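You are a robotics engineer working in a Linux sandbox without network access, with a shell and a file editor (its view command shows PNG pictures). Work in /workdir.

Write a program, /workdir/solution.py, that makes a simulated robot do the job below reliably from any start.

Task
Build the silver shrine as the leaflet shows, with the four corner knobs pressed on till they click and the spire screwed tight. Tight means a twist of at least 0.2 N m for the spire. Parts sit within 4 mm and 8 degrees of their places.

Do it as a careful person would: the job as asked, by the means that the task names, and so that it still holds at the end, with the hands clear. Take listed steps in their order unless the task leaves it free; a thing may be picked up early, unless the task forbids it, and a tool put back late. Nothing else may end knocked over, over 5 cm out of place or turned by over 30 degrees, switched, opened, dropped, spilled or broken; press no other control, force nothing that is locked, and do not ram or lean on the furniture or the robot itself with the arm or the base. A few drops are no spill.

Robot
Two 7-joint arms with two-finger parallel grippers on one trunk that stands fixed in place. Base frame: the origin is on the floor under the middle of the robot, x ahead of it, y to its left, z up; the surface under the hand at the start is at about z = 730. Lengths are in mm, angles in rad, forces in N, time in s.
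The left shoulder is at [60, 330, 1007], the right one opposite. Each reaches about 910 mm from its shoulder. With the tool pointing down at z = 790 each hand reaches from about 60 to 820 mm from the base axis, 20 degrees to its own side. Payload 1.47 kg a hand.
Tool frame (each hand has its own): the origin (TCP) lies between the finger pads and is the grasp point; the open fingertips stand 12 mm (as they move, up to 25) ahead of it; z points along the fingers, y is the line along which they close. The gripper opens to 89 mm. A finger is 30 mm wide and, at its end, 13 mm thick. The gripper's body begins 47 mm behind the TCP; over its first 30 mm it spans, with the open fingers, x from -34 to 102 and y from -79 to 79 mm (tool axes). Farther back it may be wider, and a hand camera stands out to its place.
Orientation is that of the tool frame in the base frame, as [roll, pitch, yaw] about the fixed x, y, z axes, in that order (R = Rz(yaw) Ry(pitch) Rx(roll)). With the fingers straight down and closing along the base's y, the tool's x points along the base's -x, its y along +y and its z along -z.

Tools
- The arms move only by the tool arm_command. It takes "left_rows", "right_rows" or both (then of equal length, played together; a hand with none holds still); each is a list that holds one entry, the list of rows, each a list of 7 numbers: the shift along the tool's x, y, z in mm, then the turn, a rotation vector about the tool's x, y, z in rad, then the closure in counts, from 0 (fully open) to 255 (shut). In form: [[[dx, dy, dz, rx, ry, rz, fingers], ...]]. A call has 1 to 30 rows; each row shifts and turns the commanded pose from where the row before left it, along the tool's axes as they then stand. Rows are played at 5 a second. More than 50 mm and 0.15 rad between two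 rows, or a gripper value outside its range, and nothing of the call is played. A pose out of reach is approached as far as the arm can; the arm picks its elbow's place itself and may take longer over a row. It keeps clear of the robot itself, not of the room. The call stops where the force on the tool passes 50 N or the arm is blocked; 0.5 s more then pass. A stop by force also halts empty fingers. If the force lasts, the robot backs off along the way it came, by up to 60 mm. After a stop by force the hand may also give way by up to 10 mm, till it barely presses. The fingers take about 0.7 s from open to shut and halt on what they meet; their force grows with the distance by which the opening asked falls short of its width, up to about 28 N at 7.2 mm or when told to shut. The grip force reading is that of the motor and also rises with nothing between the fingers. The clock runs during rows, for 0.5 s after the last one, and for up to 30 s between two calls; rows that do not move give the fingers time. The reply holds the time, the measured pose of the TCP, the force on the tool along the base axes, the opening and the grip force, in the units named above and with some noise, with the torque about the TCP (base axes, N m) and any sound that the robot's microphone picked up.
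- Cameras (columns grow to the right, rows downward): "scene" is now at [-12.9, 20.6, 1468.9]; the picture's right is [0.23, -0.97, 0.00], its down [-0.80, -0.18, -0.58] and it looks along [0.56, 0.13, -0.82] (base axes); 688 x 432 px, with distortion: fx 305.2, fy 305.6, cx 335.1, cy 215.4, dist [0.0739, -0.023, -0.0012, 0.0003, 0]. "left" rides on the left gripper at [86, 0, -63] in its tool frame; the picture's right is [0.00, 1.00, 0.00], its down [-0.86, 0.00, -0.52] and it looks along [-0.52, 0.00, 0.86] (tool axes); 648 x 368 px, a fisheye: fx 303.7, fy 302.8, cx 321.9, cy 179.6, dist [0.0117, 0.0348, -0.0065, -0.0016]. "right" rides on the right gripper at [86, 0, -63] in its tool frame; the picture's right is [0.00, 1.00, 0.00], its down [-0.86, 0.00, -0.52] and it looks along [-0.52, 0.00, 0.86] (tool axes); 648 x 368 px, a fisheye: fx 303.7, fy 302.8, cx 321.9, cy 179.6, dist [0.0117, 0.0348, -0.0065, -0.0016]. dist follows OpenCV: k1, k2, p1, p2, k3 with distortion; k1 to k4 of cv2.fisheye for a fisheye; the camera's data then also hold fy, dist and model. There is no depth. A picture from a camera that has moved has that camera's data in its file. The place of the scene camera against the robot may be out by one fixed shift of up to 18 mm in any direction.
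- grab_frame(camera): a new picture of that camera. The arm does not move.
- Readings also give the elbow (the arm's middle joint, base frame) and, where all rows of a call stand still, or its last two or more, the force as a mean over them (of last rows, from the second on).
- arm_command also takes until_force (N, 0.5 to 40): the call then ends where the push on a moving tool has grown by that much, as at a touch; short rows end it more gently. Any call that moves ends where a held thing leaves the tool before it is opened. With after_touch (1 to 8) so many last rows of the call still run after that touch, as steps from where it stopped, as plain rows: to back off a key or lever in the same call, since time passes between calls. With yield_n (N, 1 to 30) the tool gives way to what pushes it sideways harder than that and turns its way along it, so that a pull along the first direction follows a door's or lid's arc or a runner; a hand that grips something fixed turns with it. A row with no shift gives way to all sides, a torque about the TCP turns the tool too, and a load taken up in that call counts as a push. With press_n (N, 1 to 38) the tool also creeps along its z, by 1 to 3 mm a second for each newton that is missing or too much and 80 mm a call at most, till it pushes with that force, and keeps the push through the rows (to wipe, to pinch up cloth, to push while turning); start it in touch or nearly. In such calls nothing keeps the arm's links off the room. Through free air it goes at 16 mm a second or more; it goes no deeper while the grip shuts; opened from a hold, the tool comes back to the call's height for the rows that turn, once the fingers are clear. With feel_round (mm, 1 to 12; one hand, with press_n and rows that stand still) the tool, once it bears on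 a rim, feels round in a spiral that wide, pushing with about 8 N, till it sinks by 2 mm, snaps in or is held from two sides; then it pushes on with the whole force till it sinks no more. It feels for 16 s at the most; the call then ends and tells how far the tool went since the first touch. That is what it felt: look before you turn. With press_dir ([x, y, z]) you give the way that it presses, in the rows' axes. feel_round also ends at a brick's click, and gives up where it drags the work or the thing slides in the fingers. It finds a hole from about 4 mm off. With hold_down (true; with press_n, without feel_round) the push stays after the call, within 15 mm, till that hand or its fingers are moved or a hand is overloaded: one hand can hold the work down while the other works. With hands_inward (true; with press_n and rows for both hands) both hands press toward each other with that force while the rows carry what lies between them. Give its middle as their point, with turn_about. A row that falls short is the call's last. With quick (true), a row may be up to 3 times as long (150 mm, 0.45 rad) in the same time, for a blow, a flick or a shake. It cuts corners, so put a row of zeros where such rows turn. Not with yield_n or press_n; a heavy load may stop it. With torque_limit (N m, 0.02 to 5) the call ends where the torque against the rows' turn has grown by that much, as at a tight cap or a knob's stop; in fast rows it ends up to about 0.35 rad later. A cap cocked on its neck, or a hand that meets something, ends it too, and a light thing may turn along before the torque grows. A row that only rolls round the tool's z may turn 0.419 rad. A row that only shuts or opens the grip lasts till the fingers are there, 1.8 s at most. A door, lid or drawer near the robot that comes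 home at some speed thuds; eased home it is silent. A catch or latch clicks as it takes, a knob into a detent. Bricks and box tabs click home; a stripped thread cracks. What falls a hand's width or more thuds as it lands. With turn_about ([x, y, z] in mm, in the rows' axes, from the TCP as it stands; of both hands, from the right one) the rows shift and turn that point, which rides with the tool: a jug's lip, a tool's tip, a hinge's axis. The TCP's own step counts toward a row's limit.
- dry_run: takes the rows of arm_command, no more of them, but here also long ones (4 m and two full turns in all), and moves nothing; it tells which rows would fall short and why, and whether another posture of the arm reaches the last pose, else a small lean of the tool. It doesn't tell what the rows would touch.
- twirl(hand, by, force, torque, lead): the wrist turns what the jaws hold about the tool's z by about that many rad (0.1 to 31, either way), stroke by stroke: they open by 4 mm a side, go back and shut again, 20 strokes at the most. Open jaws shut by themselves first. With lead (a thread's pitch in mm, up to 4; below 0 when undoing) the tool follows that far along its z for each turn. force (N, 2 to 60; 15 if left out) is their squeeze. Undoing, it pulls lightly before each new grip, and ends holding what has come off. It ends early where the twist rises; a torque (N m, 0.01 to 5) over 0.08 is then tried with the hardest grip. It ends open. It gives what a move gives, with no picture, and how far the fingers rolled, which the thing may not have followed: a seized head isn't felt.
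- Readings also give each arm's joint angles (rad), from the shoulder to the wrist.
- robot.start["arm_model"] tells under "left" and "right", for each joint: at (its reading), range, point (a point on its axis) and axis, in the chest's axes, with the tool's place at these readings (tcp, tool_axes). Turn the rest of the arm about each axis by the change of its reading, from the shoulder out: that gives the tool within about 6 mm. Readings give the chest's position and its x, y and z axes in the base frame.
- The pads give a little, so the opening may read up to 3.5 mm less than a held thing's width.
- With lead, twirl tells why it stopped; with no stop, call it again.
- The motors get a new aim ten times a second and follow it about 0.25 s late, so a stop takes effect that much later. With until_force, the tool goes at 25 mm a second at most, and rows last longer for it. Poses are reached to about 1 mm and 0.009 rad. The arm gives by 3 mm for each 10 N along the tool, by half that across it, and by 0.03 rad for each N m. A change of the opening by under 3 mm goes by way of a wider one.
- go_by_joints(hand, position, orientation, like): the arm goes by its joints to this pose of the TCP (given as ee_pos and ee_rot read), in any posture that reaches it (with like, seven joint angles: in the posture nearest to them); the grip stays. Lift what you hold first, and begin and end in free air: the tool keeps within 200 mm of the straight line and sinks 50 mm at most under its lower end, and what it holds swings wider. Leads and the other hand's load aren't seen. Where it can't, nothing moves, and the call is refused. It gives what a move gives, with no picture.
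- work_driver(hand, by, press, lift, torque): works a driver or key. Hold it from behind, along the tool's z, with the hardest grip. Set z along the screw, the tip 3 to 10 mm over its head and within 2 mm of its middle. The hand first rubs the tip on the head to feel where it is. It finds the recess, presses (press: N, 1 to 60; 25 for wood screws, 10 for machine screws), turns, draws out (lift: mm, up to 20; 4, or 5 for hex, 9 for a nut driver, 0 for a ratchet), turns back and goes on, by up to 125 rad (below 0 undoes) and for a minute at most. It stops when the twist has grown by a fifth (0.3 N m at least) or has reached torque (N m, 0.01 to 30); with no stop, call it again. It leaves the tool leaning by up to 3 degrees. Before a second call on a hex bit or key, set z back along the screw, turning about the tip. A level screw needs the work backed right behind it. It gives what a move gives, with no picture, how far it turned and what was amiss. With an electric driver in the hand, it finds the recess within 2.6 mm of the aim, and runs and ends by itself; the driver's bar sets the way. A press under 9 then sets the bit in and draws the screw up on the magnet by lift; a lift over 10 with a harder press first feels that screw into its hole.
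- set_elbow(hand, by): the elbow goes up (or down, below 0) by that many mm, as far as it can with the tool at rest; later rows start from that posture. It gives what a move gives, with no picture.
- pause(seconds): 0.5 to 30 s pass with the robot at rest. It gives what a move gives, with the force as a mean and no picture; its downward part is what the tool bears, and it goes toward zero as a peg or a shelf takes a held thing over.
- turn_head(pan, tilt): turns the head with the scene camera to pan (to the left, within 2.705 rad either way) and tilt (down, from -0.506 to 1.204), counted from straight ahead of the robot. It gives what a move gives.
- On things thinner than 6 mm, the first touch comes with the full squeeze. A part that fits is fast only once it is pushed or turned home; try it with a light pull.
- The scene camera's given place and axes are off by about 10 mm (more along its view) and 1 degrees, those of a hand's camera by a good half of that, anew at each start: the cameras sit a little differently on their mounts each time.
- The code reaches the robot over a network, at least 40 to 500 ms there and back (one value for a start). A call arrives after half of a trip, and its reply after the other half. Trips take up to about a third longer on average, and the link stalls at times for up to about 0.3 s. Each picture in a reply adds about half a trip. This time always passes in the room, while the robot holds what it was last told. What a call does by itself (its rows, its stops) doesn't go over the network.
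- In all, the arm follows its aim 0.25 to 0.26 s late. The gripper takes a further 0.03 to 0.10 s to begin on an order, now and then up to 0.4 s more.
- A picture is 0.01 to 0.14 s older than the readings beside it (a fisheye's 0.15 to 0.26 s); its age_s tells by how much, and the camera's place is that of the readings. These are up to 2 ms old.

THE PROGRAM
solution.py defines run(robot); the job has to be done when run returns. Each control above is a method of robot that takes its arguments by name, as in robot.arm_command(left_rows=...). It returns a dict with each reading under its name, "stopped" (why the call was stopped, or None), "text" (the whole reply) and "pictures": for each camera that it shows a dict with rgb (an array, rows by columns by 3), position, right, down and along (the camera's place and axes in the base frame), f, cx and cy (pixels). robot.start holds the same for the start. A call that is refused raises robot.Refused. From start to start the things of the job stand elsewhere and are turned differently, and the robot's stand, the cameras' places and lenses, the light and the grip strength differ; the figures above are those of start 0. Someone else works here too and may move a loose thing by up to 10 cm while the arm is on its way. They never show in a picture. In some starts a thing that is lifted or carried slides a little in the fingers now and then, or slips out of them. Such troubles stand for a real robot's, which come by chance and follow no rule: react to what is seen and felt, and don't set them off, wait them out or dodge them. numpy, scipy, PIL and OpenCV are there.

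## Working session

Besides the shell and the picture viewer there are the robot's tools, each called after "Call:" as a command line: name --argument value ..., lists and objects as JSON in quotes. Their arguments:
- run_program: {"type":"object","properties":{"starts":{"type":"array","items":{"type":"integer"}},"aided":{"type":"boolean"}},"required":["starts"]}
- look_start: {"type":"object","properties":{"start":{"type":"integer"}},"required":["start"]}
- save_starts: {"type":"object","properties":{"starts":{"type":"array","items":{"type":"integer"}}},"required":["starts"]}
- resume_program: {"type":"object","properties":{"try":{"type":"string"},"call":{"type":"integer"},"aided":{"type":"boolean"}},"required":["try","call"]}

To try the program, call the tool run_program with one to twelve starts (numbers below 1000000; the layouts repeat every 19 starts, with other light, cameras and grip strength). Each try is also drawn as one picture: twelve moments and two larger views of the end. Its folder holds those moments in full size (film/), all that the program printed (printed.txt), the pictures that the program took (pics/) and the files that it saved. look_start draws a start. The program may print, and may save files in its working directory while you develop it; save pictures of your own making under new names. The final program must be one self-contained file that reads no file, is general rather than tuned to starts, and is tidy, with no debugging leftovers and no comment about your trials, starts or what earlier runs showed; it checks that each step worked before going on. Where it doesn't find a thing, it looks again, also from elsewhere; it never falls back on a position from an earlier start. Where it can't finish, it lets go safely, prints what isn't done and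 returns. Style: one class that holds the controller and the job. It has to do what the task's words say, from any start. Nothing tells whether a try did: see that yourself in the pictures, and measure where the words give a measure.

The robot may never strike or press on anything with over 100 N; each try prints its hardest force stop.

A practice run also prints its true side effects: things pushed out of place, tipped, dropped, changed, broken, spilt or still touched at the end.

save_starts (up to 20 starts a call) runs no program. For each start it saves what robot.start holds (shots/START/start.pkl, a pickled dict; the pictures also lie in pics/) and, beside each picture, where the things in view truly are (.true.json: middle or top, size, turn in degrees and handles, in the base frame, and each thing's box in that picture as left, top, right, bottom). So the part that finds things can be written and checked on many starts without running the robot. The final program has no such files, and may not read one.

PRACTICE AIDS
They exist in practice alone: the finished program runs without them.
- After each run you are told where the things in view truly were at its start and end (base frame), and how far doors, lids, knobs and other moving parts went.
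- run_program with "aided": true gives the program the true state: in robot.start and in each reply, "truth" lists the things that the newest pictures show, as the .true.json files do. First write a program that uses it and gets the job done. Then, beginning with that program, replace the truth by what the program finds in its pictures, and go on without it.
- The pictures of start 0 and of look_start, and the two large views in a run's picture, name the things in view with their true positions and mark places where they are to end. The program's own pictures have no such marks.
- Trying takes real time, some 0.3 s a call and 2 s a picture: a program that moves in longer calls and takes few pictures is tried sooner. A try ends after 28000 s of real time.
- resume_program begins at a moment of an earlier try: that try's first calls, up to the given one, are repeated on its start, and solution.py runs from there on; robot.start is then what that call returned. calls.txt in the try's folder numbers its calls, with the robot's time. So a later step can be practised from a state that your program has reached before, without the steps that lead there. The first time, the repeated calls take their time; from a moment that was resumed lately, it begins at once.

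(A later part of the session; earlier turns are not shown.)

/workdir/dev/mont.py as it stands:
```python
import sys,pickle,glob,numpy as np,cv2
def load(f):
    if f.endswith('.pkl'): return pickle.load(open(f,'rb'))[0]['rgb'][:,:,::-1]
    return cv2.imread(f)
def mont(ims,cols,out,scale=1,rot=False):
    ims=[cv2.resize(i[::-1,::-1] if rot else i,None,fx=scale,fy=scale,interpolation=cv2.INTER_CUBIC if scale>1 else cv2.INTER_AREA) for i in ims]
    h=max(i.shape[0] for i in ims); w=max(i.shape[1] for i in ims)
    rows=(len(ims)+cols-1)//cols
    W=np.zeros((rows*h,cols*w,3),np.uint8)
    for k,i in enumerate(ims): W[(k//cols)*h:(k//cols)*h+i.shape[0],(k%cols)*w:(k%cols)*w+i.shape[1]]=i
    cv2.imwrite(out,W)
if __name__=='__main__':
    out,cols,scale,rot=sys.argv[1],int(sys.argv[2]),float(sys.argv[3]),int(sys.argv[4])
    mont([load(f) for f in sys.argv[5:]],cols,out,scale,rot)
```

View /tmp/a.png

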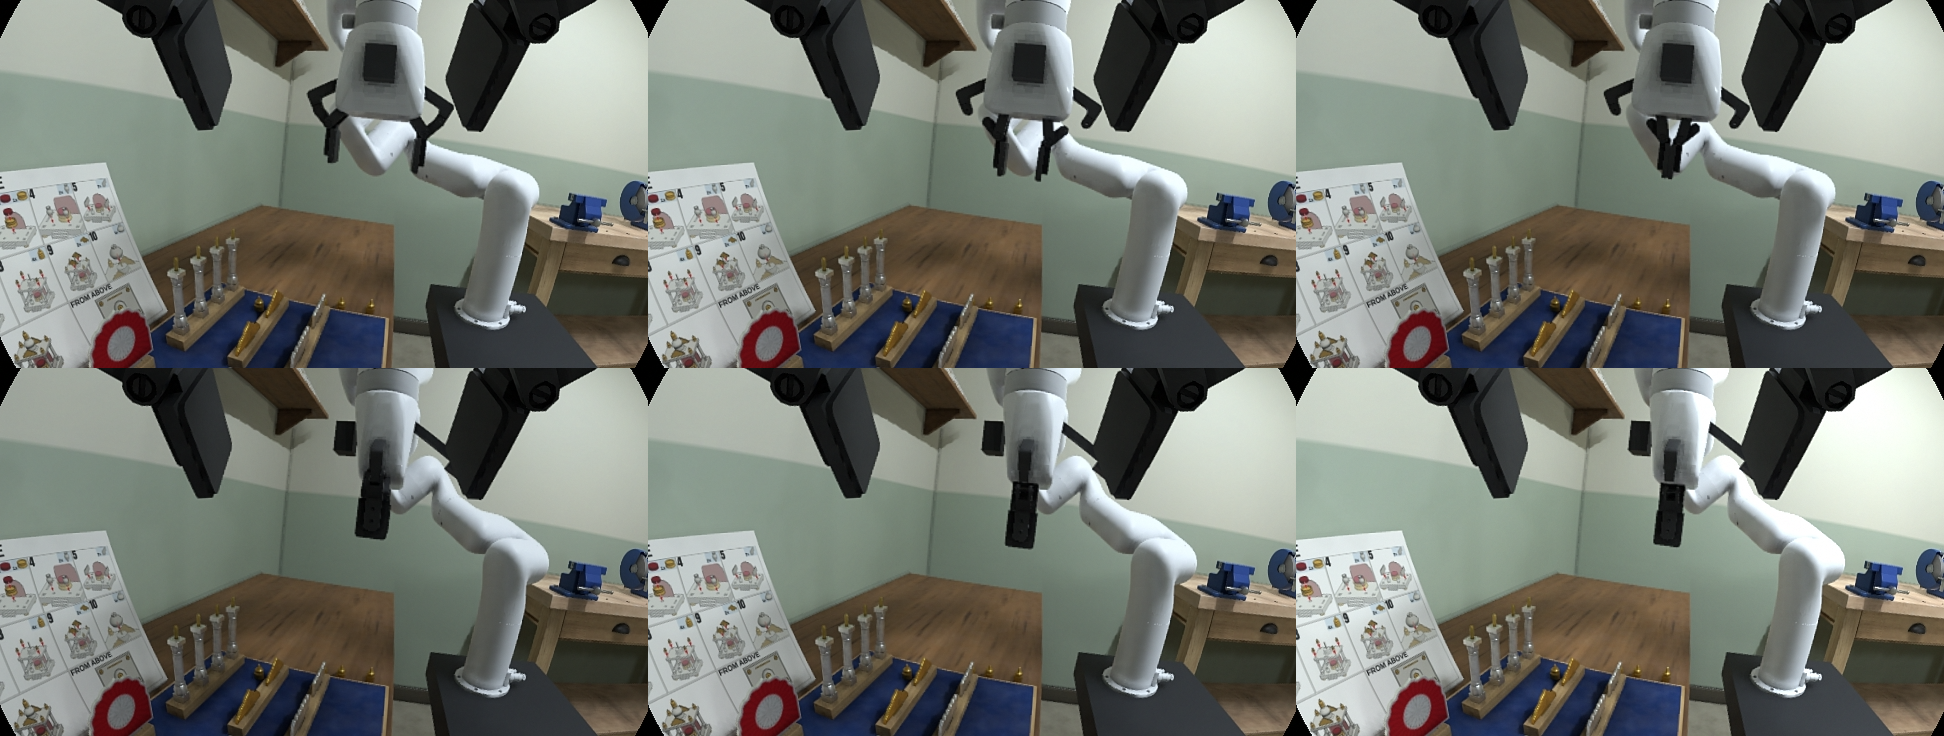

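```bash
cd /workdir; cat > dev/kin.py <<'EOF'
import numpy as np, pickle, glob, time
from scipy.spatial.transform import Rotation as Rot
import cv2
def rot(v): return cv2.Rodrigues(np.asarray(v,float))[0]
def rotvec(R): return Rot.from_matrix(R).as_rotvec()
def Rz(a): return rot([0,0,a])
DOWN=np.diag([-1.,1,-1])
class K:
    def __init__(s,start):
        s.m=start['arm_model']; s.cp=np.array(start['chest position']); s.cR=np.array(start['chest axes']).T
    def fk(s,h,q):
        m=s.m[h]; R=s.cR; t=s.cp; P=[];A=[]
        for p,a,d in zip(np.array(m['point']),np.array(m['axis']),q-np.array(m['at'])):
            P.append(R@p+t); A.append(R@a)
            R=R@rot(a/np.linalg.norm(a)*d); t=P[-1]-R@p
        return R@m['tcp']+t,R@np.array(m['tool_axes']).T,np.array(P),np.array(A)
    def ik(s,h,p,R,q):
        lim=np.array(s.m[h]['range']); q=np.array(q,float)
        for it in range(40):
            p0,R0,P,A=s.fk(h,q)
            e=np.r_[(p-p0)/200,rotvec(R@R0.T)]
            J=np.r_[np.cross(A,p0-P).T/200,A.T]
            over=q-np.clip(q,lim[:,0]+0.3,lim[:,1]-0.3)
            w=np.array([0,0,0.02,0,0,0,0]); 
            M=np.r_[J,np.diag(w),0.15*np.diag(over!=0),0.01*np.eye(7)]
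            d=np.linalg.lstsq(M,np.r_[e,-w*q,-0.15*over,np.zeros(7)],rcond=None)[0]
            q+=d*min(1,0.5/np.abs(d).max())
            if np.abs(d).max()<1e-3: break
        return q,np.linalg.norm(e),it
if __name__=='__main__':
    st=pickle.load(open('shots/2/start.pkl','rb')); k=K(st)
    for f in sorted(glob.glob('runs/003_start2/p0*.pkl'))[::3]:
        P,_,r=pickle.load(open(f,'rb'))
        p,R,_,_=k.fk('right',np.array(r['right_joint angles']))
        print(np.round(p-r['right_ee_pos'],1),np.round(rotvec(R@Rot.from_euler('xyz',r['right_ee_rot']).as_matrix().T),3),r['right_joint angles'])
    for h,sg in (('left',1),('right',-1)):
      for z in (770,900,1000,1100):
        for r in (200,250,400,600,660,680,700,720):
            p=np.array([60+r*np.cos(.5),sg*(330-r*np.sin(.5)),z])
            t=time.time(); q,e,it=k.ik(h,p,Rz(np.pi)@DOWN,[.5,0,0,1.7,0,1.3,0])
            if h=='right' or z==900: print(h,z,r,np.round(q,2),round(e,4),it,round(time.time()-t,3))
    for yaw in np.arange(-0.2,1.2,.1):
        for q7 in (-2.7,2.7):
            q,e,it=k.ik('right',np.array([400,-130,900.]),Rz(yaw)@DOWN,[.5,0,0,1.7,0,1.3,q7]); print(round(yaw,1),np.round(q,2),round(e,4),it)
EOF
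python3 dev/kin.py
```

```text
[ 0.3 -0.   0.2] [ 0.002  0.002 -0.001] [1.642, -0.133, -0.515, 2.154, -0.073, 1.103, -1.977]
[-0.1 -0.5 -0.9] [-0.003  0.002 -0.   ] [-0.592, 0.826, 1.799, 2.203, -0.841, 1.304, -2.744]
[ 0.9 -0.5  0.3] [ 0.001 -0.001 -0.001] [0.148, 1.672, 1.993, 1.344, -1.309, 2.248, -2.07]
[-0.2  0.2  0.2] [-0.001 -0.002  0.002] [-0.312, 1.56, 1.965, 2.07, -1.332, 1.717, -0.138]
[-0.2 -0.3 -0.4] [-0.001 -0.001 -0.   ] [-0.883, 1.714, 1.944, 2.501, -1.349, 1.913, -1.506]
[ 0.1  0.5 -0.1] [0.001 0.001 0.   ] [-1.377, 1.73, 1.972, 2.674, -1.279, 1.894, -1.831]
[-0.3  0.8  0.7] [ 0.001 -0.001  0.004] [-0.045, 1.152, 1.653, 1.557, -1.848, 1.614, -1.639]
[ 0.1  0.1 -0.4] [-0.    -0.     0.002] [-0.618, 1.225, 1.712, 2.124, -1.904, 1.487, -1.573]
left 900 200 [ 0.16 -1.06  0.34  2.97  0.31  1.23  0.22] 0.0024 39 0.054
left 900 250 [ 0.5  -0.74  0.    2.86  0.    1.02  0.5 ] 0.0 5 0.008
left 900 400 [ 0.5  -0.14  0.    2.4  -0.    0.88  0.5 ] 0.001 3 0.005
left 900 600 [ 0.5   0.49  0.    1.57 -0.    1.08  0.5 ] 0.0001 3 0.01
left 900 660 [ 0.5   0.73 -0.    1.18 -0.    1.23  0.5 ] 0.0 4 0.007
left 900 680 [ 0.5   0.84 -0.    1.    0.    1.3   0.5 ] 0.0 4 0.006
left 900 700 [ 0.5   0.99 -0.    0.74 -0.    1.41  0.5 ] 0.0 5 0.007
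left 900 720 [ 0.5   1.44  0.   -0.07 -0.    1.77  0.5 ] 0.0508 39 0.048
right 770 200 [ 1.4  -1.22 -1.4   3.07 -1.37  1.24  1.32] 0.0053 17 0.023
right 770 250 [ 0.5  -0.27 -0.    3.02 -0.    0.4   0.5 ] 0.0038 5 0.007
right 770 400 [ 0.5   0.16  0.    2.51 -0.    0.47  0.5 ] 0.0006 4 0.007
right 770 600 [ 0.5   0.68 -0.    1.67  0.    0.79  0.5 ] 0.0 4 0.006
right 770 660 [ 0.5   0.88 -0.    1.31  0.    0.95  0.5 ] 0.0001 4 0.007
right 770 680 [ 0.5   0.97 -0.    1.15  0.    1.02  0.5 ] 0.0002 4 0.006
right 770 700 [ 0.5   1.07 -0.    0.96  0.    1.11  0.5 ] 0.0 5 0.008
right 770 720 [ 0.5   1.24 -0.    0.65  0.    1.25  0.5 ] 0.0 6 0.009
right 900 200 [ 0.49 -1.02  0.01  2.98  0.01  1.18  0.49] 0.0027 5 0.008
right 900 250 [ 0.5  -0.74  0.    2.86  0.    1.02  0.5 ] 0.0 5 0.009
right 900 400 [ 0.5  -0.14  0.    2.4   0.    0.88  0.5 ] 0.001 3 0.006
right 900 600 [ 0.5   0.49 -0.    1.57  0.    1.08  0.5 ] 0.0001 3 0.006
right 900 660 [ 0.5   0.73 -0.    1.18  0.    1.23  0.5 ] 0.0 4 0.008
right 900 680 [ 0.5   0.84 -0.    1.    0.    1.3   0.5 ] 0.0 4 0.01
right 900 700 [ 0.5   0.99 -0.    0.75  0.    1.41  0.5 ] 0.0 5 0.01
right 900 720 [ 0.5   1.43 -0.   -0.07  0.    1.77  0.5 ] 0.0496 39 0.061
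right 1000 200 [ 0.5  -1.03  0.    2.7   0.    1.48  0.5 ] 0.0 6 0.011
right 1000 250 [ 0.5  -0.82  0.    2.61  0.    1.35  0.5 ] 0.0 4 0.008
right 1000 400 [ 0.5  -0.25 -0.    2.21  0.    1.19  0.5 ] 0.0 3 0.006
right 1000 600 [0.5  0.44 0.   1.36 0.   1.34 0.5 ] 0.0 3 0.005
right 1000 660 [ 0.5   0.75 -0.    0.87  0.    1.52  0.5 ] 0.0 4 0.006
right 1000 680 [ 0.5   0.97 -0.    0.48  0.    1.69  0.5 ] 0.0038 39 0.05
right 1000 700 [ 0.5   0.82 -0.    0.79  0.    1.54  0.5 ] 0.1017 39 0.046
right 1000 720 [ 0.5   0.83 -0.    0.77  0.    1.53  0.5 ] 0.1957 39 0.046
right 1100 200 [ 0.5  -0.94  0.    2.37  0.    1.71  0.5 ] 0.0 6 0.011
right 1100 250 [ 0.5  -0.77  0.    2.29  0.    1.61  0.5 ] 0.0 5 0.009
right 1100 400 [ 0.5  -0.26 -0.    1.93 -0.    1.47  0.5 ] 0.0 3 0.006
right 1100 600 [0.5  0.52 0.   0.95 0.   1.67 0.5 ] 0.0 4 0.007
right 1100 660 [ 0.5   0.83 -0.    0.46  0.    1.83  0.5 ] 0.193 39 0.061
right 1100 680 [ 0.5   0.72 -0.01  0.68  0.    1.67  0.5 ] 0.1927 39 0.057
right 1100 700 [ 0.5   0.73 -0.01  0.7   0.    1.62  0.5 ] 0.2507 39 0.051
right 1100 720 [ 0.5   0.74 -0.01  0.7   0.01  1.58  0.5 ] 0.3149 39 0.051
-0.2 [ 0.53 -0.16  0.    2.42  0.    0.88 -2.41] 0.0 4
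-0.2 [-1.31 -1.76  1.09  2.28  1.39  2.05  2.88] 0.0037 9
-0.1 [ 0.53 -0.16  0.    2.42  0.    0.88 -2.51] 0.0 4
-0.1 [-1.3  -1.74  1.1   2.28  1.39  2.03  2.79] 0.0011 9
0.0 [ 0.53 -0.16  0.    2.42  0.    0.88 -2.61] 0.0 4
0.0 [-1.3  -1.73  1.11  2.28  1.38  2.03  2.69] 0.0013 10
0.1 [ 0.53 -0.16  0.    2.42  0.    0.88 -2.71] 0.0 4
0.1 [-1.3  -1.73  1.11  2.28  1.38  2.03  2.59] 0.0015 11
0.2 [ 0.73 -0.17 -0.2   2.42 -0.04  0.88 -2.77] 0.0008 4
0.2 [-1.3  -1.73  1.11  2.28  1.38  2.03  2.49] 0.0023 13
0.3 [ 1.13 -0.19 -0.58  2.42 -0.14  0.89 -2.8 ] 0.0018 6
0.3 [-0.91 -0.74  1.3   2.36  0.79  1.16  2.76] 0.0007 7
0.4 [ 1.48 -0.27 -0.92  2.42 -0.27  0.91 -2.79] 0.0018 7
0.4 [-0.82 -0.59  1.26  2.38  0.65  1.06  2.77] 0.0009 7
0.5 [ 1.69 -0.38 -1.12  2.41 -0.42  0.95 -2.78] 0.0014 6
0.5 [-0.72 -0.45  1.19  2.4   0.51  0.99  2.77] 0.0012 6
0.6 [ 1.83 -0.5  -1.22  2.39 -0.56  1.01 -2.77] 0.0011 7
0.6 [-0.57 -0.34  1.06  2.41  0.37  0.93  2.78] 0.0016 6
0.7 [ 1.92 -0.64 -1.28  2.38 -0.7   1.09 -2.76] 0.0008 7
0.7 [-0.31 -0.24  0.82  2.42  0.22  0.9   2.8 ] 0.0019 7
0.8 [ 2.   -0.81 -1.3   2.36 -0.84  1.21 -2.76] 0.0006 7
0.8 [ 0.08 -0.18  0.44  2.42  0.1   0.89  2.79] 0.0016 4
0.9 [ 2.36 -1.73 -1.1   2.28 -1.38  2.03 -2.53] 0.0026 12
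0.9 [ 0.46 -0.16  0.07  2.42  0.01  0.88  2.76] 0.0003 5
1.0 [ 2.36 -1.73 -1.1   2.28 -1.38  2.03 -2.63] 0.0003 12
1.0 [ 0.53 -0.16  0.    2.42  0.    0.88  2.67] 0.0 4
1.1 [ 2.36 -1.73 -1.1   2.28 -1.38  2.03 -2.73] 0.0003 11
1.1 [ 0.53 -0.16  0.    2.42  0.    0.88  2.57] 0.0011 3
```

```bash
cd /workdir; cat > dev/m0.py <<'EOF'
import numpy as np, cv2, pickle, time
from scipy.spatial.transform import Rotation
def rot(v): return cv2.Rodrigues(np.asarray(v,float))[0]
def rotvec(R): return Rotation.from_matrix(R).as_rotvec()
def pose(p=(0,0,0),yaw=0.,R=None):
    T=np.eye(4); T[:3,:3]=rot([0,0,yaw]) if R is None else R; T[:3,3]=p; return T
def tool(p,heading,pitch=0.):
    """tool pointing down, camera side toward heading; pitch>0 makes the camera look more nearly straight down"""
    return pose(p,R=rot([0,0,heading])@np.diag([1.,-1,-1])@rot([0,pitch,0]))
def up(T,dz): T=T.copy(); T[2,3]+=dz; return T
inv=np.linalg.inv
CAM=np.array([86.,0,-63]); LOOK=np.array([-0.5165,0,0.8563])
class M:
    def __init__(s,robot):
        s.robot=robot; s.state=robot.start; s.model=robot.start['arm_model']; s.n=0
        s.chest=pose(robot.start['chest position'],R=np.array(robot.start['chest axes']).T)
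        s.closure={'left':0,'right':0}
    def call(s,name,**k):
        s.state=getattr(s.robot,name)(**k); return s.state
    def tcp(s,h): return pose(s.state[h+'_ee_pos'],R=Rotation.from_euler('xyz',s.state[h+'_ee_rot']).as_matrix())
    def q(s,h): return np.array(s.state[h+'_joint angles'])
    def fk(s,h,q):
        m=s.model[h]; R=s.chest[:3,:3]; t=s.chest[:3,3]; P=[];A=[]
        for p,a,d in zip(np.array(m['point']),np.array(m['axis']),q-np.array(m['at'])):
            P.append(R@p+t); A.append(R@a)
            R=R@rot(a/np.linalg.norm(a)*d); t=P[-1]-R@p
        return pose(R@m['tcp']+t,R=R@np.array(m['tool_axes']).T),np.array(P),np.array(A)
    def shoulder(s,h): return (s.chest@np.r_[s.model[h]['point'][0],1])[:3]
    def ik(s,h,T,q):
        lim=np.array(s.model[h]['range']); q=np.array(q,float); w=np.array([0,0,0.02,0,0,0,0])
        for it in range(30):
            F,P,A=s.fk(h,q)
            e=np.r_[(T[:3,3]-F[:3,3])/200,rotvec(T[:3,:3]@F[:3,:3].T)]
            J=np.r_[np.cross(A,F[:3,3]-P).T/200,A.T]
            over=q-np.clip(q,lim[:,0]+0.3,lim[:,1]-0.3)
            Mx=np.r_[J,np.diag(w),0.1*np.diag(over!=0),0.02*np.eye(7)]
            d=np.linalg.lstsq(Mx,np.r_[e,-w*q,-0.1*over,np.zeros(7)],rcond=None)[0]
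            q+=d*min(1,0.4/np.abs(d).max())
            if np.abs(d).max()<2e-3: break
        ok=np.linalg.norm(e)<0.008 and (q>lim[:,0]+0.1).all() and (q<lim[:,1]-0.1).all() and q[3]>0.45
        return q if ok else None
    def posture(s,h,T):
        d=T[:2,3]-s.shoulder(h)[:2]; az=np.arctan2(d[1],d[0]); sg=1 if h=='right' else -1
        phi=(az-np.arctan2(T[1,0],T[0,0])+np.pi)%(2*np.pi)-np.pi
        return s.ik(h,T,[sg*az,0,0,1.9,0,1.2,sg*np.clip(phi,-2.7,2.7)])
    def rows(s,h,T,step=45):
        A=s.tcp(h); v=rotvec(A[:3,:3].T@T[:3,:3]); d=T[:3,3]-A[:3,3]
        n=int(max(1,np.ceil(np.linalg.norm(d)/step),np.ceil(np.linalg.norm(v)/0.14)))
        return [[*map(float,(A[:3,:3]@rot(v*i/n)).T@d/n),*map(float,v/n),s.closure[h]] for i in range(n)]
    def play(s,h,rows,**k):
        for i in range(0,len(rows),30):
            r=s.call('arm_command',**{h+'_rows':[rows[i:i+30]]},**k)
            if r['stopped']: break
        return r
    def line(s,h,T,step=45,**k): return s.play(h,s.rows(h,T,step),**k)
    def rest(s,h,n=2): return s.play(h,[[0]*6+[s.closure[h]]]*n)
    def jgo(s,h,T):
        q=s.posture(h,T)
        if q is None: print('no posture',h,np.round(T[:3,3])); return False
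        t=s.state['t']; q0=s.q(h)
        sag=min(s.fk(h,q0+(q-q0)*u)[0][2,3] for u in np.linspace(0,1,11))-min(T[2,3],s.tcp(h)[2,3])
        try:
            r=s.call('go_by_joints',hand=h,position=T[:3,3].tolist(),orientation=Rotation.from_matrix(T[:3,:3]).as_euler('xyz').tolist(),like=q.tolist())
        except s.robot.Refused as e:
            print('refused',h,np.round(T[:3,3]),e); return False
        print('jgo',h,np.round(T[:3,3]),'dt',round(r['t']-t,1),'err',np.round(s.tcp(h)[:3,3]-T[:3,3],1),'dq',np.round(s.q(h)-q,2),'sag',round(sag),r['stopped'])
        return True
    def pic(s,h,name=''):
        r=s.robot.grab_frame(camera=h); P=r['pictures'][h]; s.n+=1
        pickle.dump((P,{k:v for k,v in r.items() if k!='pictures'},{k:v for k,v in s.state.items() if k!='pictures'}),open(f'p{s.n:03d}_{h}_{name}.pkl','wb'))
        return P
    def viewpose(s,target,dist,heading,pitch):
        T=tool((0,0,0),heading,pitch); T[:3,3]=np.array(target)-T[:3,:3]@(CAM+dist*LOOK); return T
    def park(s,h):
        sg=1 if h=='left' else -1
        s.jgo(h,tool((330,sg*500,1080),-sg*np.pi/2))
EOF
cat dev/m0.py > solution.py; cat >> solution.py <<'EOF'
def run(robot):
    m=M(robot)
    C=[t for t in robot.start['truth'] if t['name']=='shrine platform'][0]['centre']
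    m.park('left'); m.park('right'); m.pic('scene')
    for h,sg in (('left',1),('right',-1)):
        for x,y in ((440,400),(540,250),(440,100)):
            y=y if h=='left' else 100-y
            m.jgo(h,m.viewpose((x,y,745),390,np.pi,0.5)); m.rest(h); m.pic(h,'survey')
        d=np.array(C[:2])-m.shoulder(h)[:2]; az=np.arctan2(d[1],d[0])
        for phi,pitch,dist,off in [(2.5,0,350,0),(1.6,0.5,250,40),(0.8,0,250,0),(0,0.5,330,0),(-0.8,0.0,250,0),(-1.6,0.5,250,-40),(-2.5,0,250,0)]:
            T=m.viewpose((C[0],C[1],781),dist,az+sg*phi,pitch); T[:3,3]+=T[:3,1]*off
            if m.jgo(h,T): m.rest(h); m.pic(h,'cal')
        m.park(h)
EOF
```

```text
(no output)
```

Call:
run_program --starts '[1]' --aided true

```text
start 1: the program ran to its end; ended at 96 s after 64 calls; force stops 0; side effects: none; picture: runs/005_start1/film.png
truly, at the start (base frame, mm): shrine platform middle [416.0, 166.0, 763.0], turned -102.0 degrees; pillar middle [623.0, -2.0, 820.0], turned -90.0 degrees; pillar middle [623.0, -57.0, 820.0], turned -90.0 degrees; pillar middle [623.0, -112.0, 820.0], turned -90.0 degrees; pillar middle [623.0, -167.0, 820.0], turned -90.0 degrees; railing middle [443.0, -32.0, 772.0], turned -90.0 degrees; railing middle [443.0, -142.0, 772.0], turned -90.0 degrees; red arch middle [633.0, 108.0, 802.0], turned -90.0 degrees; lotus seat middle [584.0, 368.0, 768.0], turned -90.0 degrees; velvet cushion middle [588.0, 278.0, 754.0], turned -90.0 degrees; little vase middle [581.0, 206.0, 769.0], turned -90.0 degrees; little vase middle [635.0, 206.0, 769.0], turned -90.0 degrees; canopy middle [418.0, 439.0, 788.0], turned -117.0 degrees; shrine dome middle [675.0, 484.0, 766.0], turned -128.0 degrees; gable middle [523.0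, -32.0, 778.0], turned -90.0 degrees; gable middle [523.0, -142.0, 778.0], turned -90.0 degrees
truly, at the end (base frame, mm): shrine platform middle [416.0, 166.0, 763.0], turned -102.0 degrees; pillar middle [623.0, -2.0, 820.0], turned -90.0 degrees; pillar middle [623.0, -57.0, 820.0], turned -90.0 degrees; pillar middle [623.0, -112.0, 820.0], turned -90.0 degrees; pillar middle [623.0, -167.0, 820.0], turned -90.0 degrees; railing middle [443.0, -32.0, 772.0], turned -90.0 degrees; railing middle [443.0, -142.0, 772.0], turned -90.0 degrees; red arch middle [633.0, 108.0, 802.0], turned -90.0 degrees; lotus seat middle [584.0, 368.0, 768.0], turned -90.0 degrees; velvet cushion middle [588.0, 278.0, 754.0], turned -90.0 degrees; little vase middle [581.0, 206.0, 769.0], turned -90.0 degrees; little vase middle [635.0, 206.0, 769.0], turned -90.0 degrees; canopy middle [418.0, 439.0, 788.0], turned -117.0 degrees; shrine dome middle [675.0, 484.0, 766.0], turned -128.0 degrees; gable middle [523.0, -32.0, 778.0], turned -90.0 degrees; gable middle [523.0, -142.0, 778.0], turned -90.0 degrees
0. -500. 1080.] dt 3.1 err [ 0.2  0.8 -0.3] dq [-0.01  0.    0.01 -0.    0.    0.   -0.  ] sag 0 None
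jgo left [ 469.  400. 1038.] dt 6.6 err [0.3 0.5 0.5] dq [-0.06 -0.01  0.07 -0.   -0.01  0.    0.01] sag 0 None
jgo left [ 569.  250. 1038.] dt 7.4 err [-0.2 -0.1  0.2] dq [ 0.02 -0.01 -0.04 -0.    0.02 -0.   -0.01] sag -16 None
jgo left [ 469.  100. 1038.] dt 1.8 err [-0.3 -0.4  0.2] dq [-0.06 -0.    0.08  0.   -0.02 -0.01  0.02] sag -3 None
jgo left [ 371.  249. 1018.] dt 6.7 err [ 0.1 -0.2  0.1] dq [ 0.  0.  0. -0.  0.  0.  0.] sag 0 None
jgo left [439. 119. 934.] dt 1.7 err [-0.1 -0.3  0.1] dq [-0.15  0.    0.16 -0.   -0.    0.01 -0.  ] sag 0 None
jgo left [456. 182. 932.] dt 2.6 err [-0.2  0.4 -0.4] dq [ 0.06 -0.   -0.06  0.   -0.01 -0.    0.  ] sag -5 None
jgo left [ 388.  179. 1014.] dt 1.9 err [-0.3 -0.1 -0.2] dq [-0. -0.  0.  0. -0. -0.  0.] sag 0 None
jgo left [430. 125. 932.] dt 1.9 err [ 0.4 -0.1 -0.3] dq [ 0.03  0.   -0.03  0.   -0.   -0.   -0.  ] sag 0 None
jgo left [467. 179. 934.] dt 2.7 err [ 0.1  0.3 -0.3] dq [ 0.25 -0.   -0.25  0.    0.01  0.   -0.  ] sag -5 None
jgo left [374. 157. 932.] dt 1.6 err [ 0.1  0.2 -0.1] dq [ 0.03 -0.   -0.03  0.   -0.01 -0.    0.  ] sag -1 None
jgo left [ 330.  500. 1080.] dt 2.2 err [-0.4  0.1  0.1] dq [ 0.01  0.   -0.01 -0.    0.    0.    0.01] sag 0 None
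jgo right [ 469. -300. 1038.] dt 2.8 err [ 0.1 -0.6  0.5] dq [ 0.03 -0.02 -0.04 -0.    0.01 -0.   -0.02] sag -9 None
no posture right [ 569. -150. 1038.]
jgo right [ 469.   -0. 1038.] dt 2.5 err [-0.2 -0.1  0.1] dq [-0.02  0.    0.04  0.   -0.02 -0.    0.01] sag -4 None
jgo right [ 418.   71. 1018.] dt 6.6 err [-0.2 -0.  -0.6] dq [ 0.06  0.   -0.06 -0.    0.01  0.   -0.01] sag 0 None
jgo right [364. 155. 934.] dt 2.3 err [ 1.  -1.   0.7] dq [-0.01 -0.    0.01  0.01 -0.01 -0.    0.  ] sag 0 None
jgo right [459. 172. 932.] dt 2.5 err [-0.5  0.4  0.2] dq [-0.02  0.    0.03 -0.   -0.02  0.    0.01] sag -5 None
jgo right [ 398.  141. 1014.] dt 1.9 err [ 0.1 -0.3 -0.2] dq [-0.03 -0.    0.03  0.   -0.   -0.01 -0.  ] sag 0 None
jgo right [408. 208. 932.] dt 1.9 err [-0.2  0.6  0.5] dq [-0.02  0.    0.03 -0.01 -0.02  0.01  0.01] sag 0 None
jgo right [422. 114. 934.] dt 2.4 err [-0.1  0.5  0. ] dq [-0.07  0.    0.09  0.   -0.04 -0.01  0.03] sag -6 None
jgo right [375. 153. 932.] dt 1.6 err [ 0.2 -0.4 -0.4] dq [-0.06  0.    0.08  0.   -0.04  0.    0.02] sag -6 None
jgo right [ 330. -500. 1080.] dt 3.5 err [ 1.   0.  -0.3] dq [-0.  0.  0. -0.  0. -0. -0.] sag 0 None
```

```bash
cd /workdir; D=$(ls -d runs/* | tail -1); cat $D/printed.txt; python3 dev/mont.py /tmp/a.png 4 0.75 1 $D/p*.pkl
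```

```text
jgo left [ 330.  500. 1080.] dt 6.4 err [-0.5  0.2 -0.4] dq [-0. -0.  0.  0. -0. -0.  0.] sag 0 None
jgo right [ 330. -500. 1080.] dt 3.1 err [ 0.2  0.8 -0.3] dq [-0.01  0.    0.01 -0.    0.    0.   -0.  ] sag 0 None
jgo left [ 469.  400. 1038.] dt 6.6 err [0.3 0.5 0.5] dq [-0.06 -0.01  0.07 -0.   -0.01  0.    0.01] sag 0 None
jgo left [ 569.  250. 1038.] dt 7.4 err [-0.2 -0.1  0.2] dq [ 0.02 -0.01 -0.04 -0.    0.02 -0.   -0.01] sag -16 None
jgo left [ 469.  100. 1038.] dt 1.8 err [-0.3 -0.4  0.2] dq [-0.06 -0.    0.08  0.   -0.02 -0.01  0.02] sag -3 None
jgo left [ 371.  249. 1018.] dt 6.7 err [ 0.1 -0.2  0.1] dq [ 0.  0.  0. -0.  0.  0.  0.] sag 0 None
jgo left [439. 119. 934.] dt 1.7 err [-0.1 -0.3  0.1] dq [-0.15  0.    0.16 -0.   -0.    0.01 -0.  ] sag 0 None
jgo left [456. 182. 932.] dt 2.6 err [-0.2  0.4 -0.4] dq [ 0.06 -0.   -0.06  0.   -0.01 -0.    0.  ] sag -5 None
jgo left [ 388.  179. 1014.] dt 1.9 err [-0.3 -0.1 -0.2] dq [-0. -0.  0.  0. -0. -0.  0.] sag 0 None
jgo left [430. 125. 932.] dt 1.9 err [ 0.4 -0.1 -0.3] dq [ 0.03  0.   -0.03  0.   -0.   -0.   -0.  ] sag 0 None
jgo left [467. 179. 934.] dt 2.7 err [ 0.1  0.3 -0.3] dq [ 0.25 -0.   -0.25  0.    0.01  0.   -0.  ] sag -5 None
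jgo left [374. 157. 932.] dt 1.6 err [ 0.1  0.2 -0.1] dq [ 0.03 -0.   -0.03  0.   -0.01 -0.    0.  ] sag -1 None
jgo left [ 330.  500. 1080.] dt 2.2 err [-0.4  0.1  0.1] dq [ 0.01  0.   -0.01 -0.    0.    0.    0.01] sag 0 None
jgo right [ 469. -300. 1038.] dt 2.8 err [ 0.1 -0.6  0.5] dq [ 0.03 -0.02 -0.04 -0.    0.01 -0.   -0.02] sag -9 None
no posture right [ 569. -150. 1038.]
jgo right [ 469.   -0. 1038.] dt 2.5 err [-0.2 -0.1  0.1] dq [-0.02  0.    0.04  0.   -0.02 -0.    0.01] sag -4 None
jgo right [ 418.   71. 1018.] dt 6.6 err [-0.2 -0.  -0.6] dq [ 0.06  0.   -0.06 -0.    0.01  0.   -0.01] sag 0 None
jgo right [364. 155. 934.] dt 2.3 err [ 1.  -1.   0.7] dq [-0.01 -0.    0.01  0.01 -0.01 -0.    0.  ] sag 0 None
jgo right [459. 172. 932.] dt 2.5 err [-0.5  0.4  0.2] dq [-0.02  0.    0.03 -0.   -0.02  0.    0.01] sag -5 None
jgo right [ 398.  141. 1014.] dt 1.9 err [ 0.1 -0.3 -0.2] dq [-0.03 -0.    0.03  0.   -0.   -0.01 -0.  ] sag 0 None
jgo right [408. 208. 932.] dt 1.9 err [-0.2  0.6  0.5] dq [-0.02  0.    0.03 -0.01 -0.02  0.01  0.01] sag 0 None
jgo right [422. 114. 934.] dt 2.4 err [-0.1  0.5  0. ] dq [-0.07  0.    0.09  0.   -0.04 -0.01  0.03] sag -6 None
jgo right [375. 153. 932.] dt 1.6 err [ 0.2 -0.4 -0.4] dq [-0.06  0.    0.08  0.   -0.04  0.    0.02] sag -6 None
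jgo right [ 330. -500. 1080.] dt 3.5 err [ 1.   0.  -0.3] dq [-0.  0.  0. -0.  0. -0. -0.] sag 0 None
```

View /tmp/a.png

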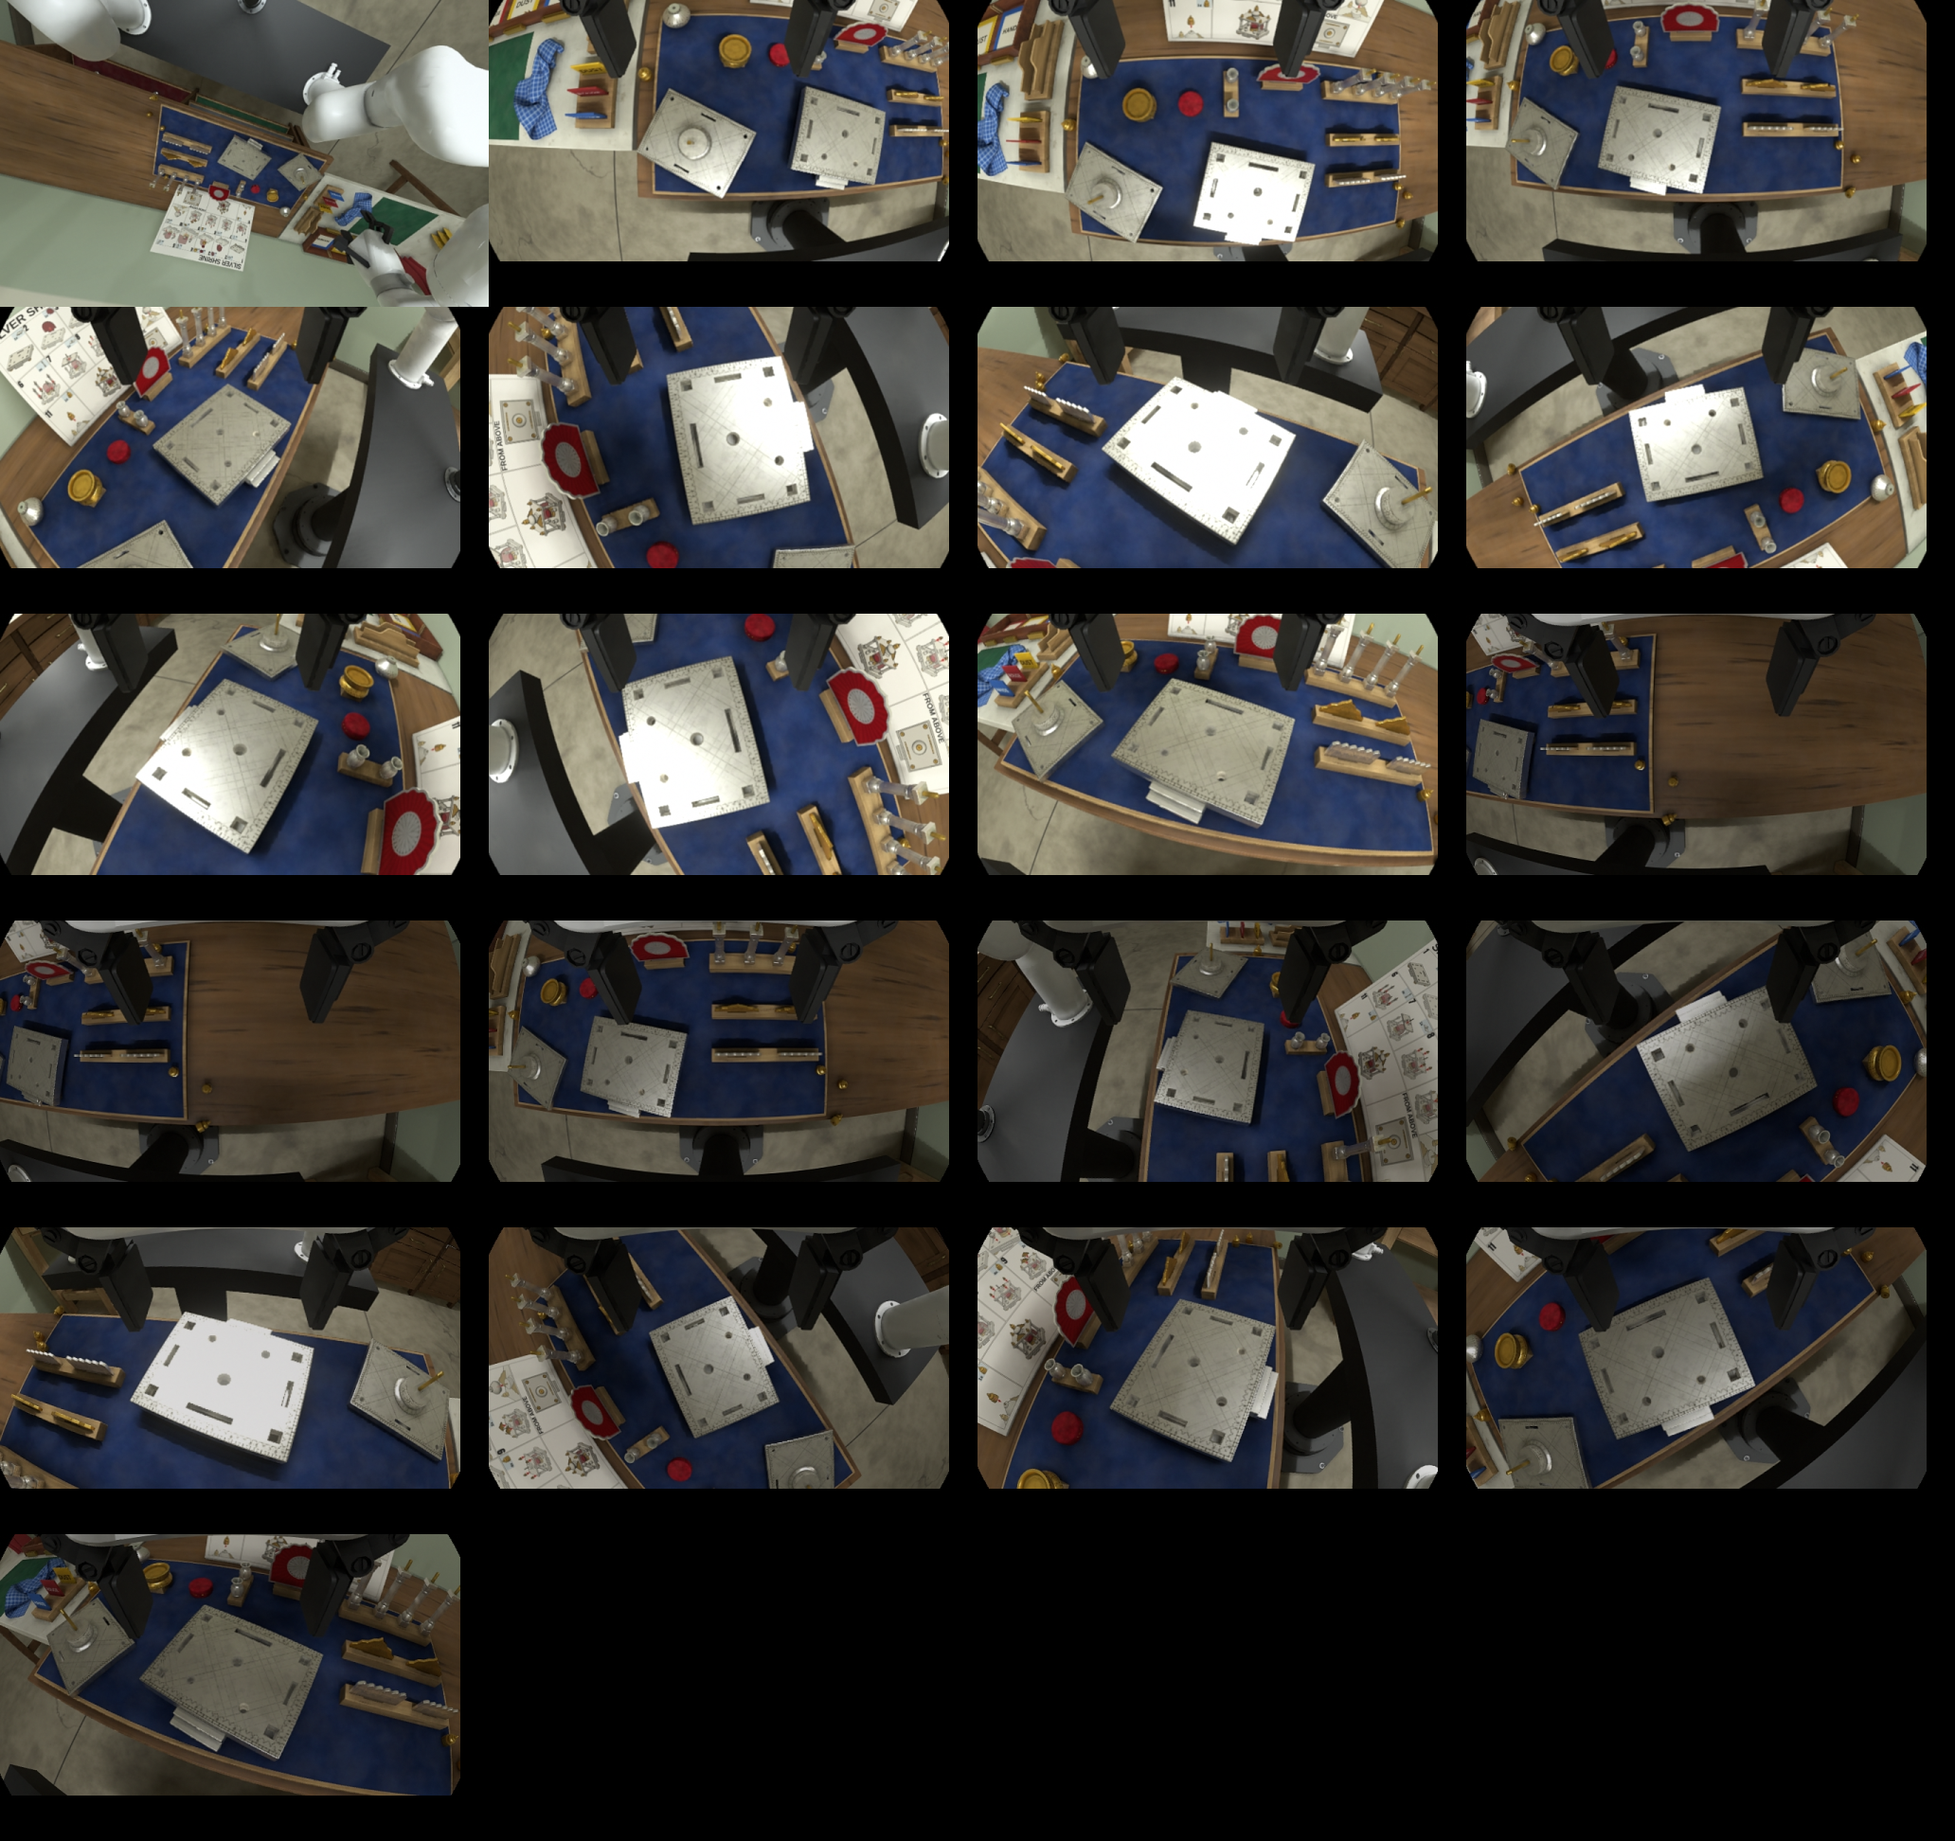

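```bash
cd /workdir; sed -i "s/^        print('jgo'.*$/        pass/" dev/m0.py; cat dev/m0.py > solution.py; cat >> solution.py <<'EOF'
def run(robot):
    m=M(robot)
    C=[t for t in robot.start['truth'] if t['name']=='shrine platform'][0]['centre']
    m.park('left'); m.park('right'); m.pic('scene')
    for h,sg in (('left',1),('right',-1)):
        for x,y in ((400,400),(600,280),(480,120)):
            y=y if h=='left' else 70-y
            m.jgo(h,m.viewpose((x,y,745),400,0,0.5)); m.rest(h); m.pic(h,'survey')
        d=np.array(C[:2])-m.shoulder(h)[:2]; az=np.arctan2(d[1],d[0])
        for phi,pitch,dist,off in [(2.5,0,350,0),(1.6,0.5,250,40),(0.8,0,250,0),(0,0.5,330,0),(-0.8,0.0,250,0),(-1.6,0.5,250,-40),(-2.5,0,250,0)]:
            T=m.viewpose((C[0],C[1],781),dist,az+sg*phi,pitch); T[:3,3]+=T[:3,1]*off
            if m.jgo(h,T): m.rest(h); m.pic(h,'cal')
        m.park(h)
EOF
```

```text
(no output)
```

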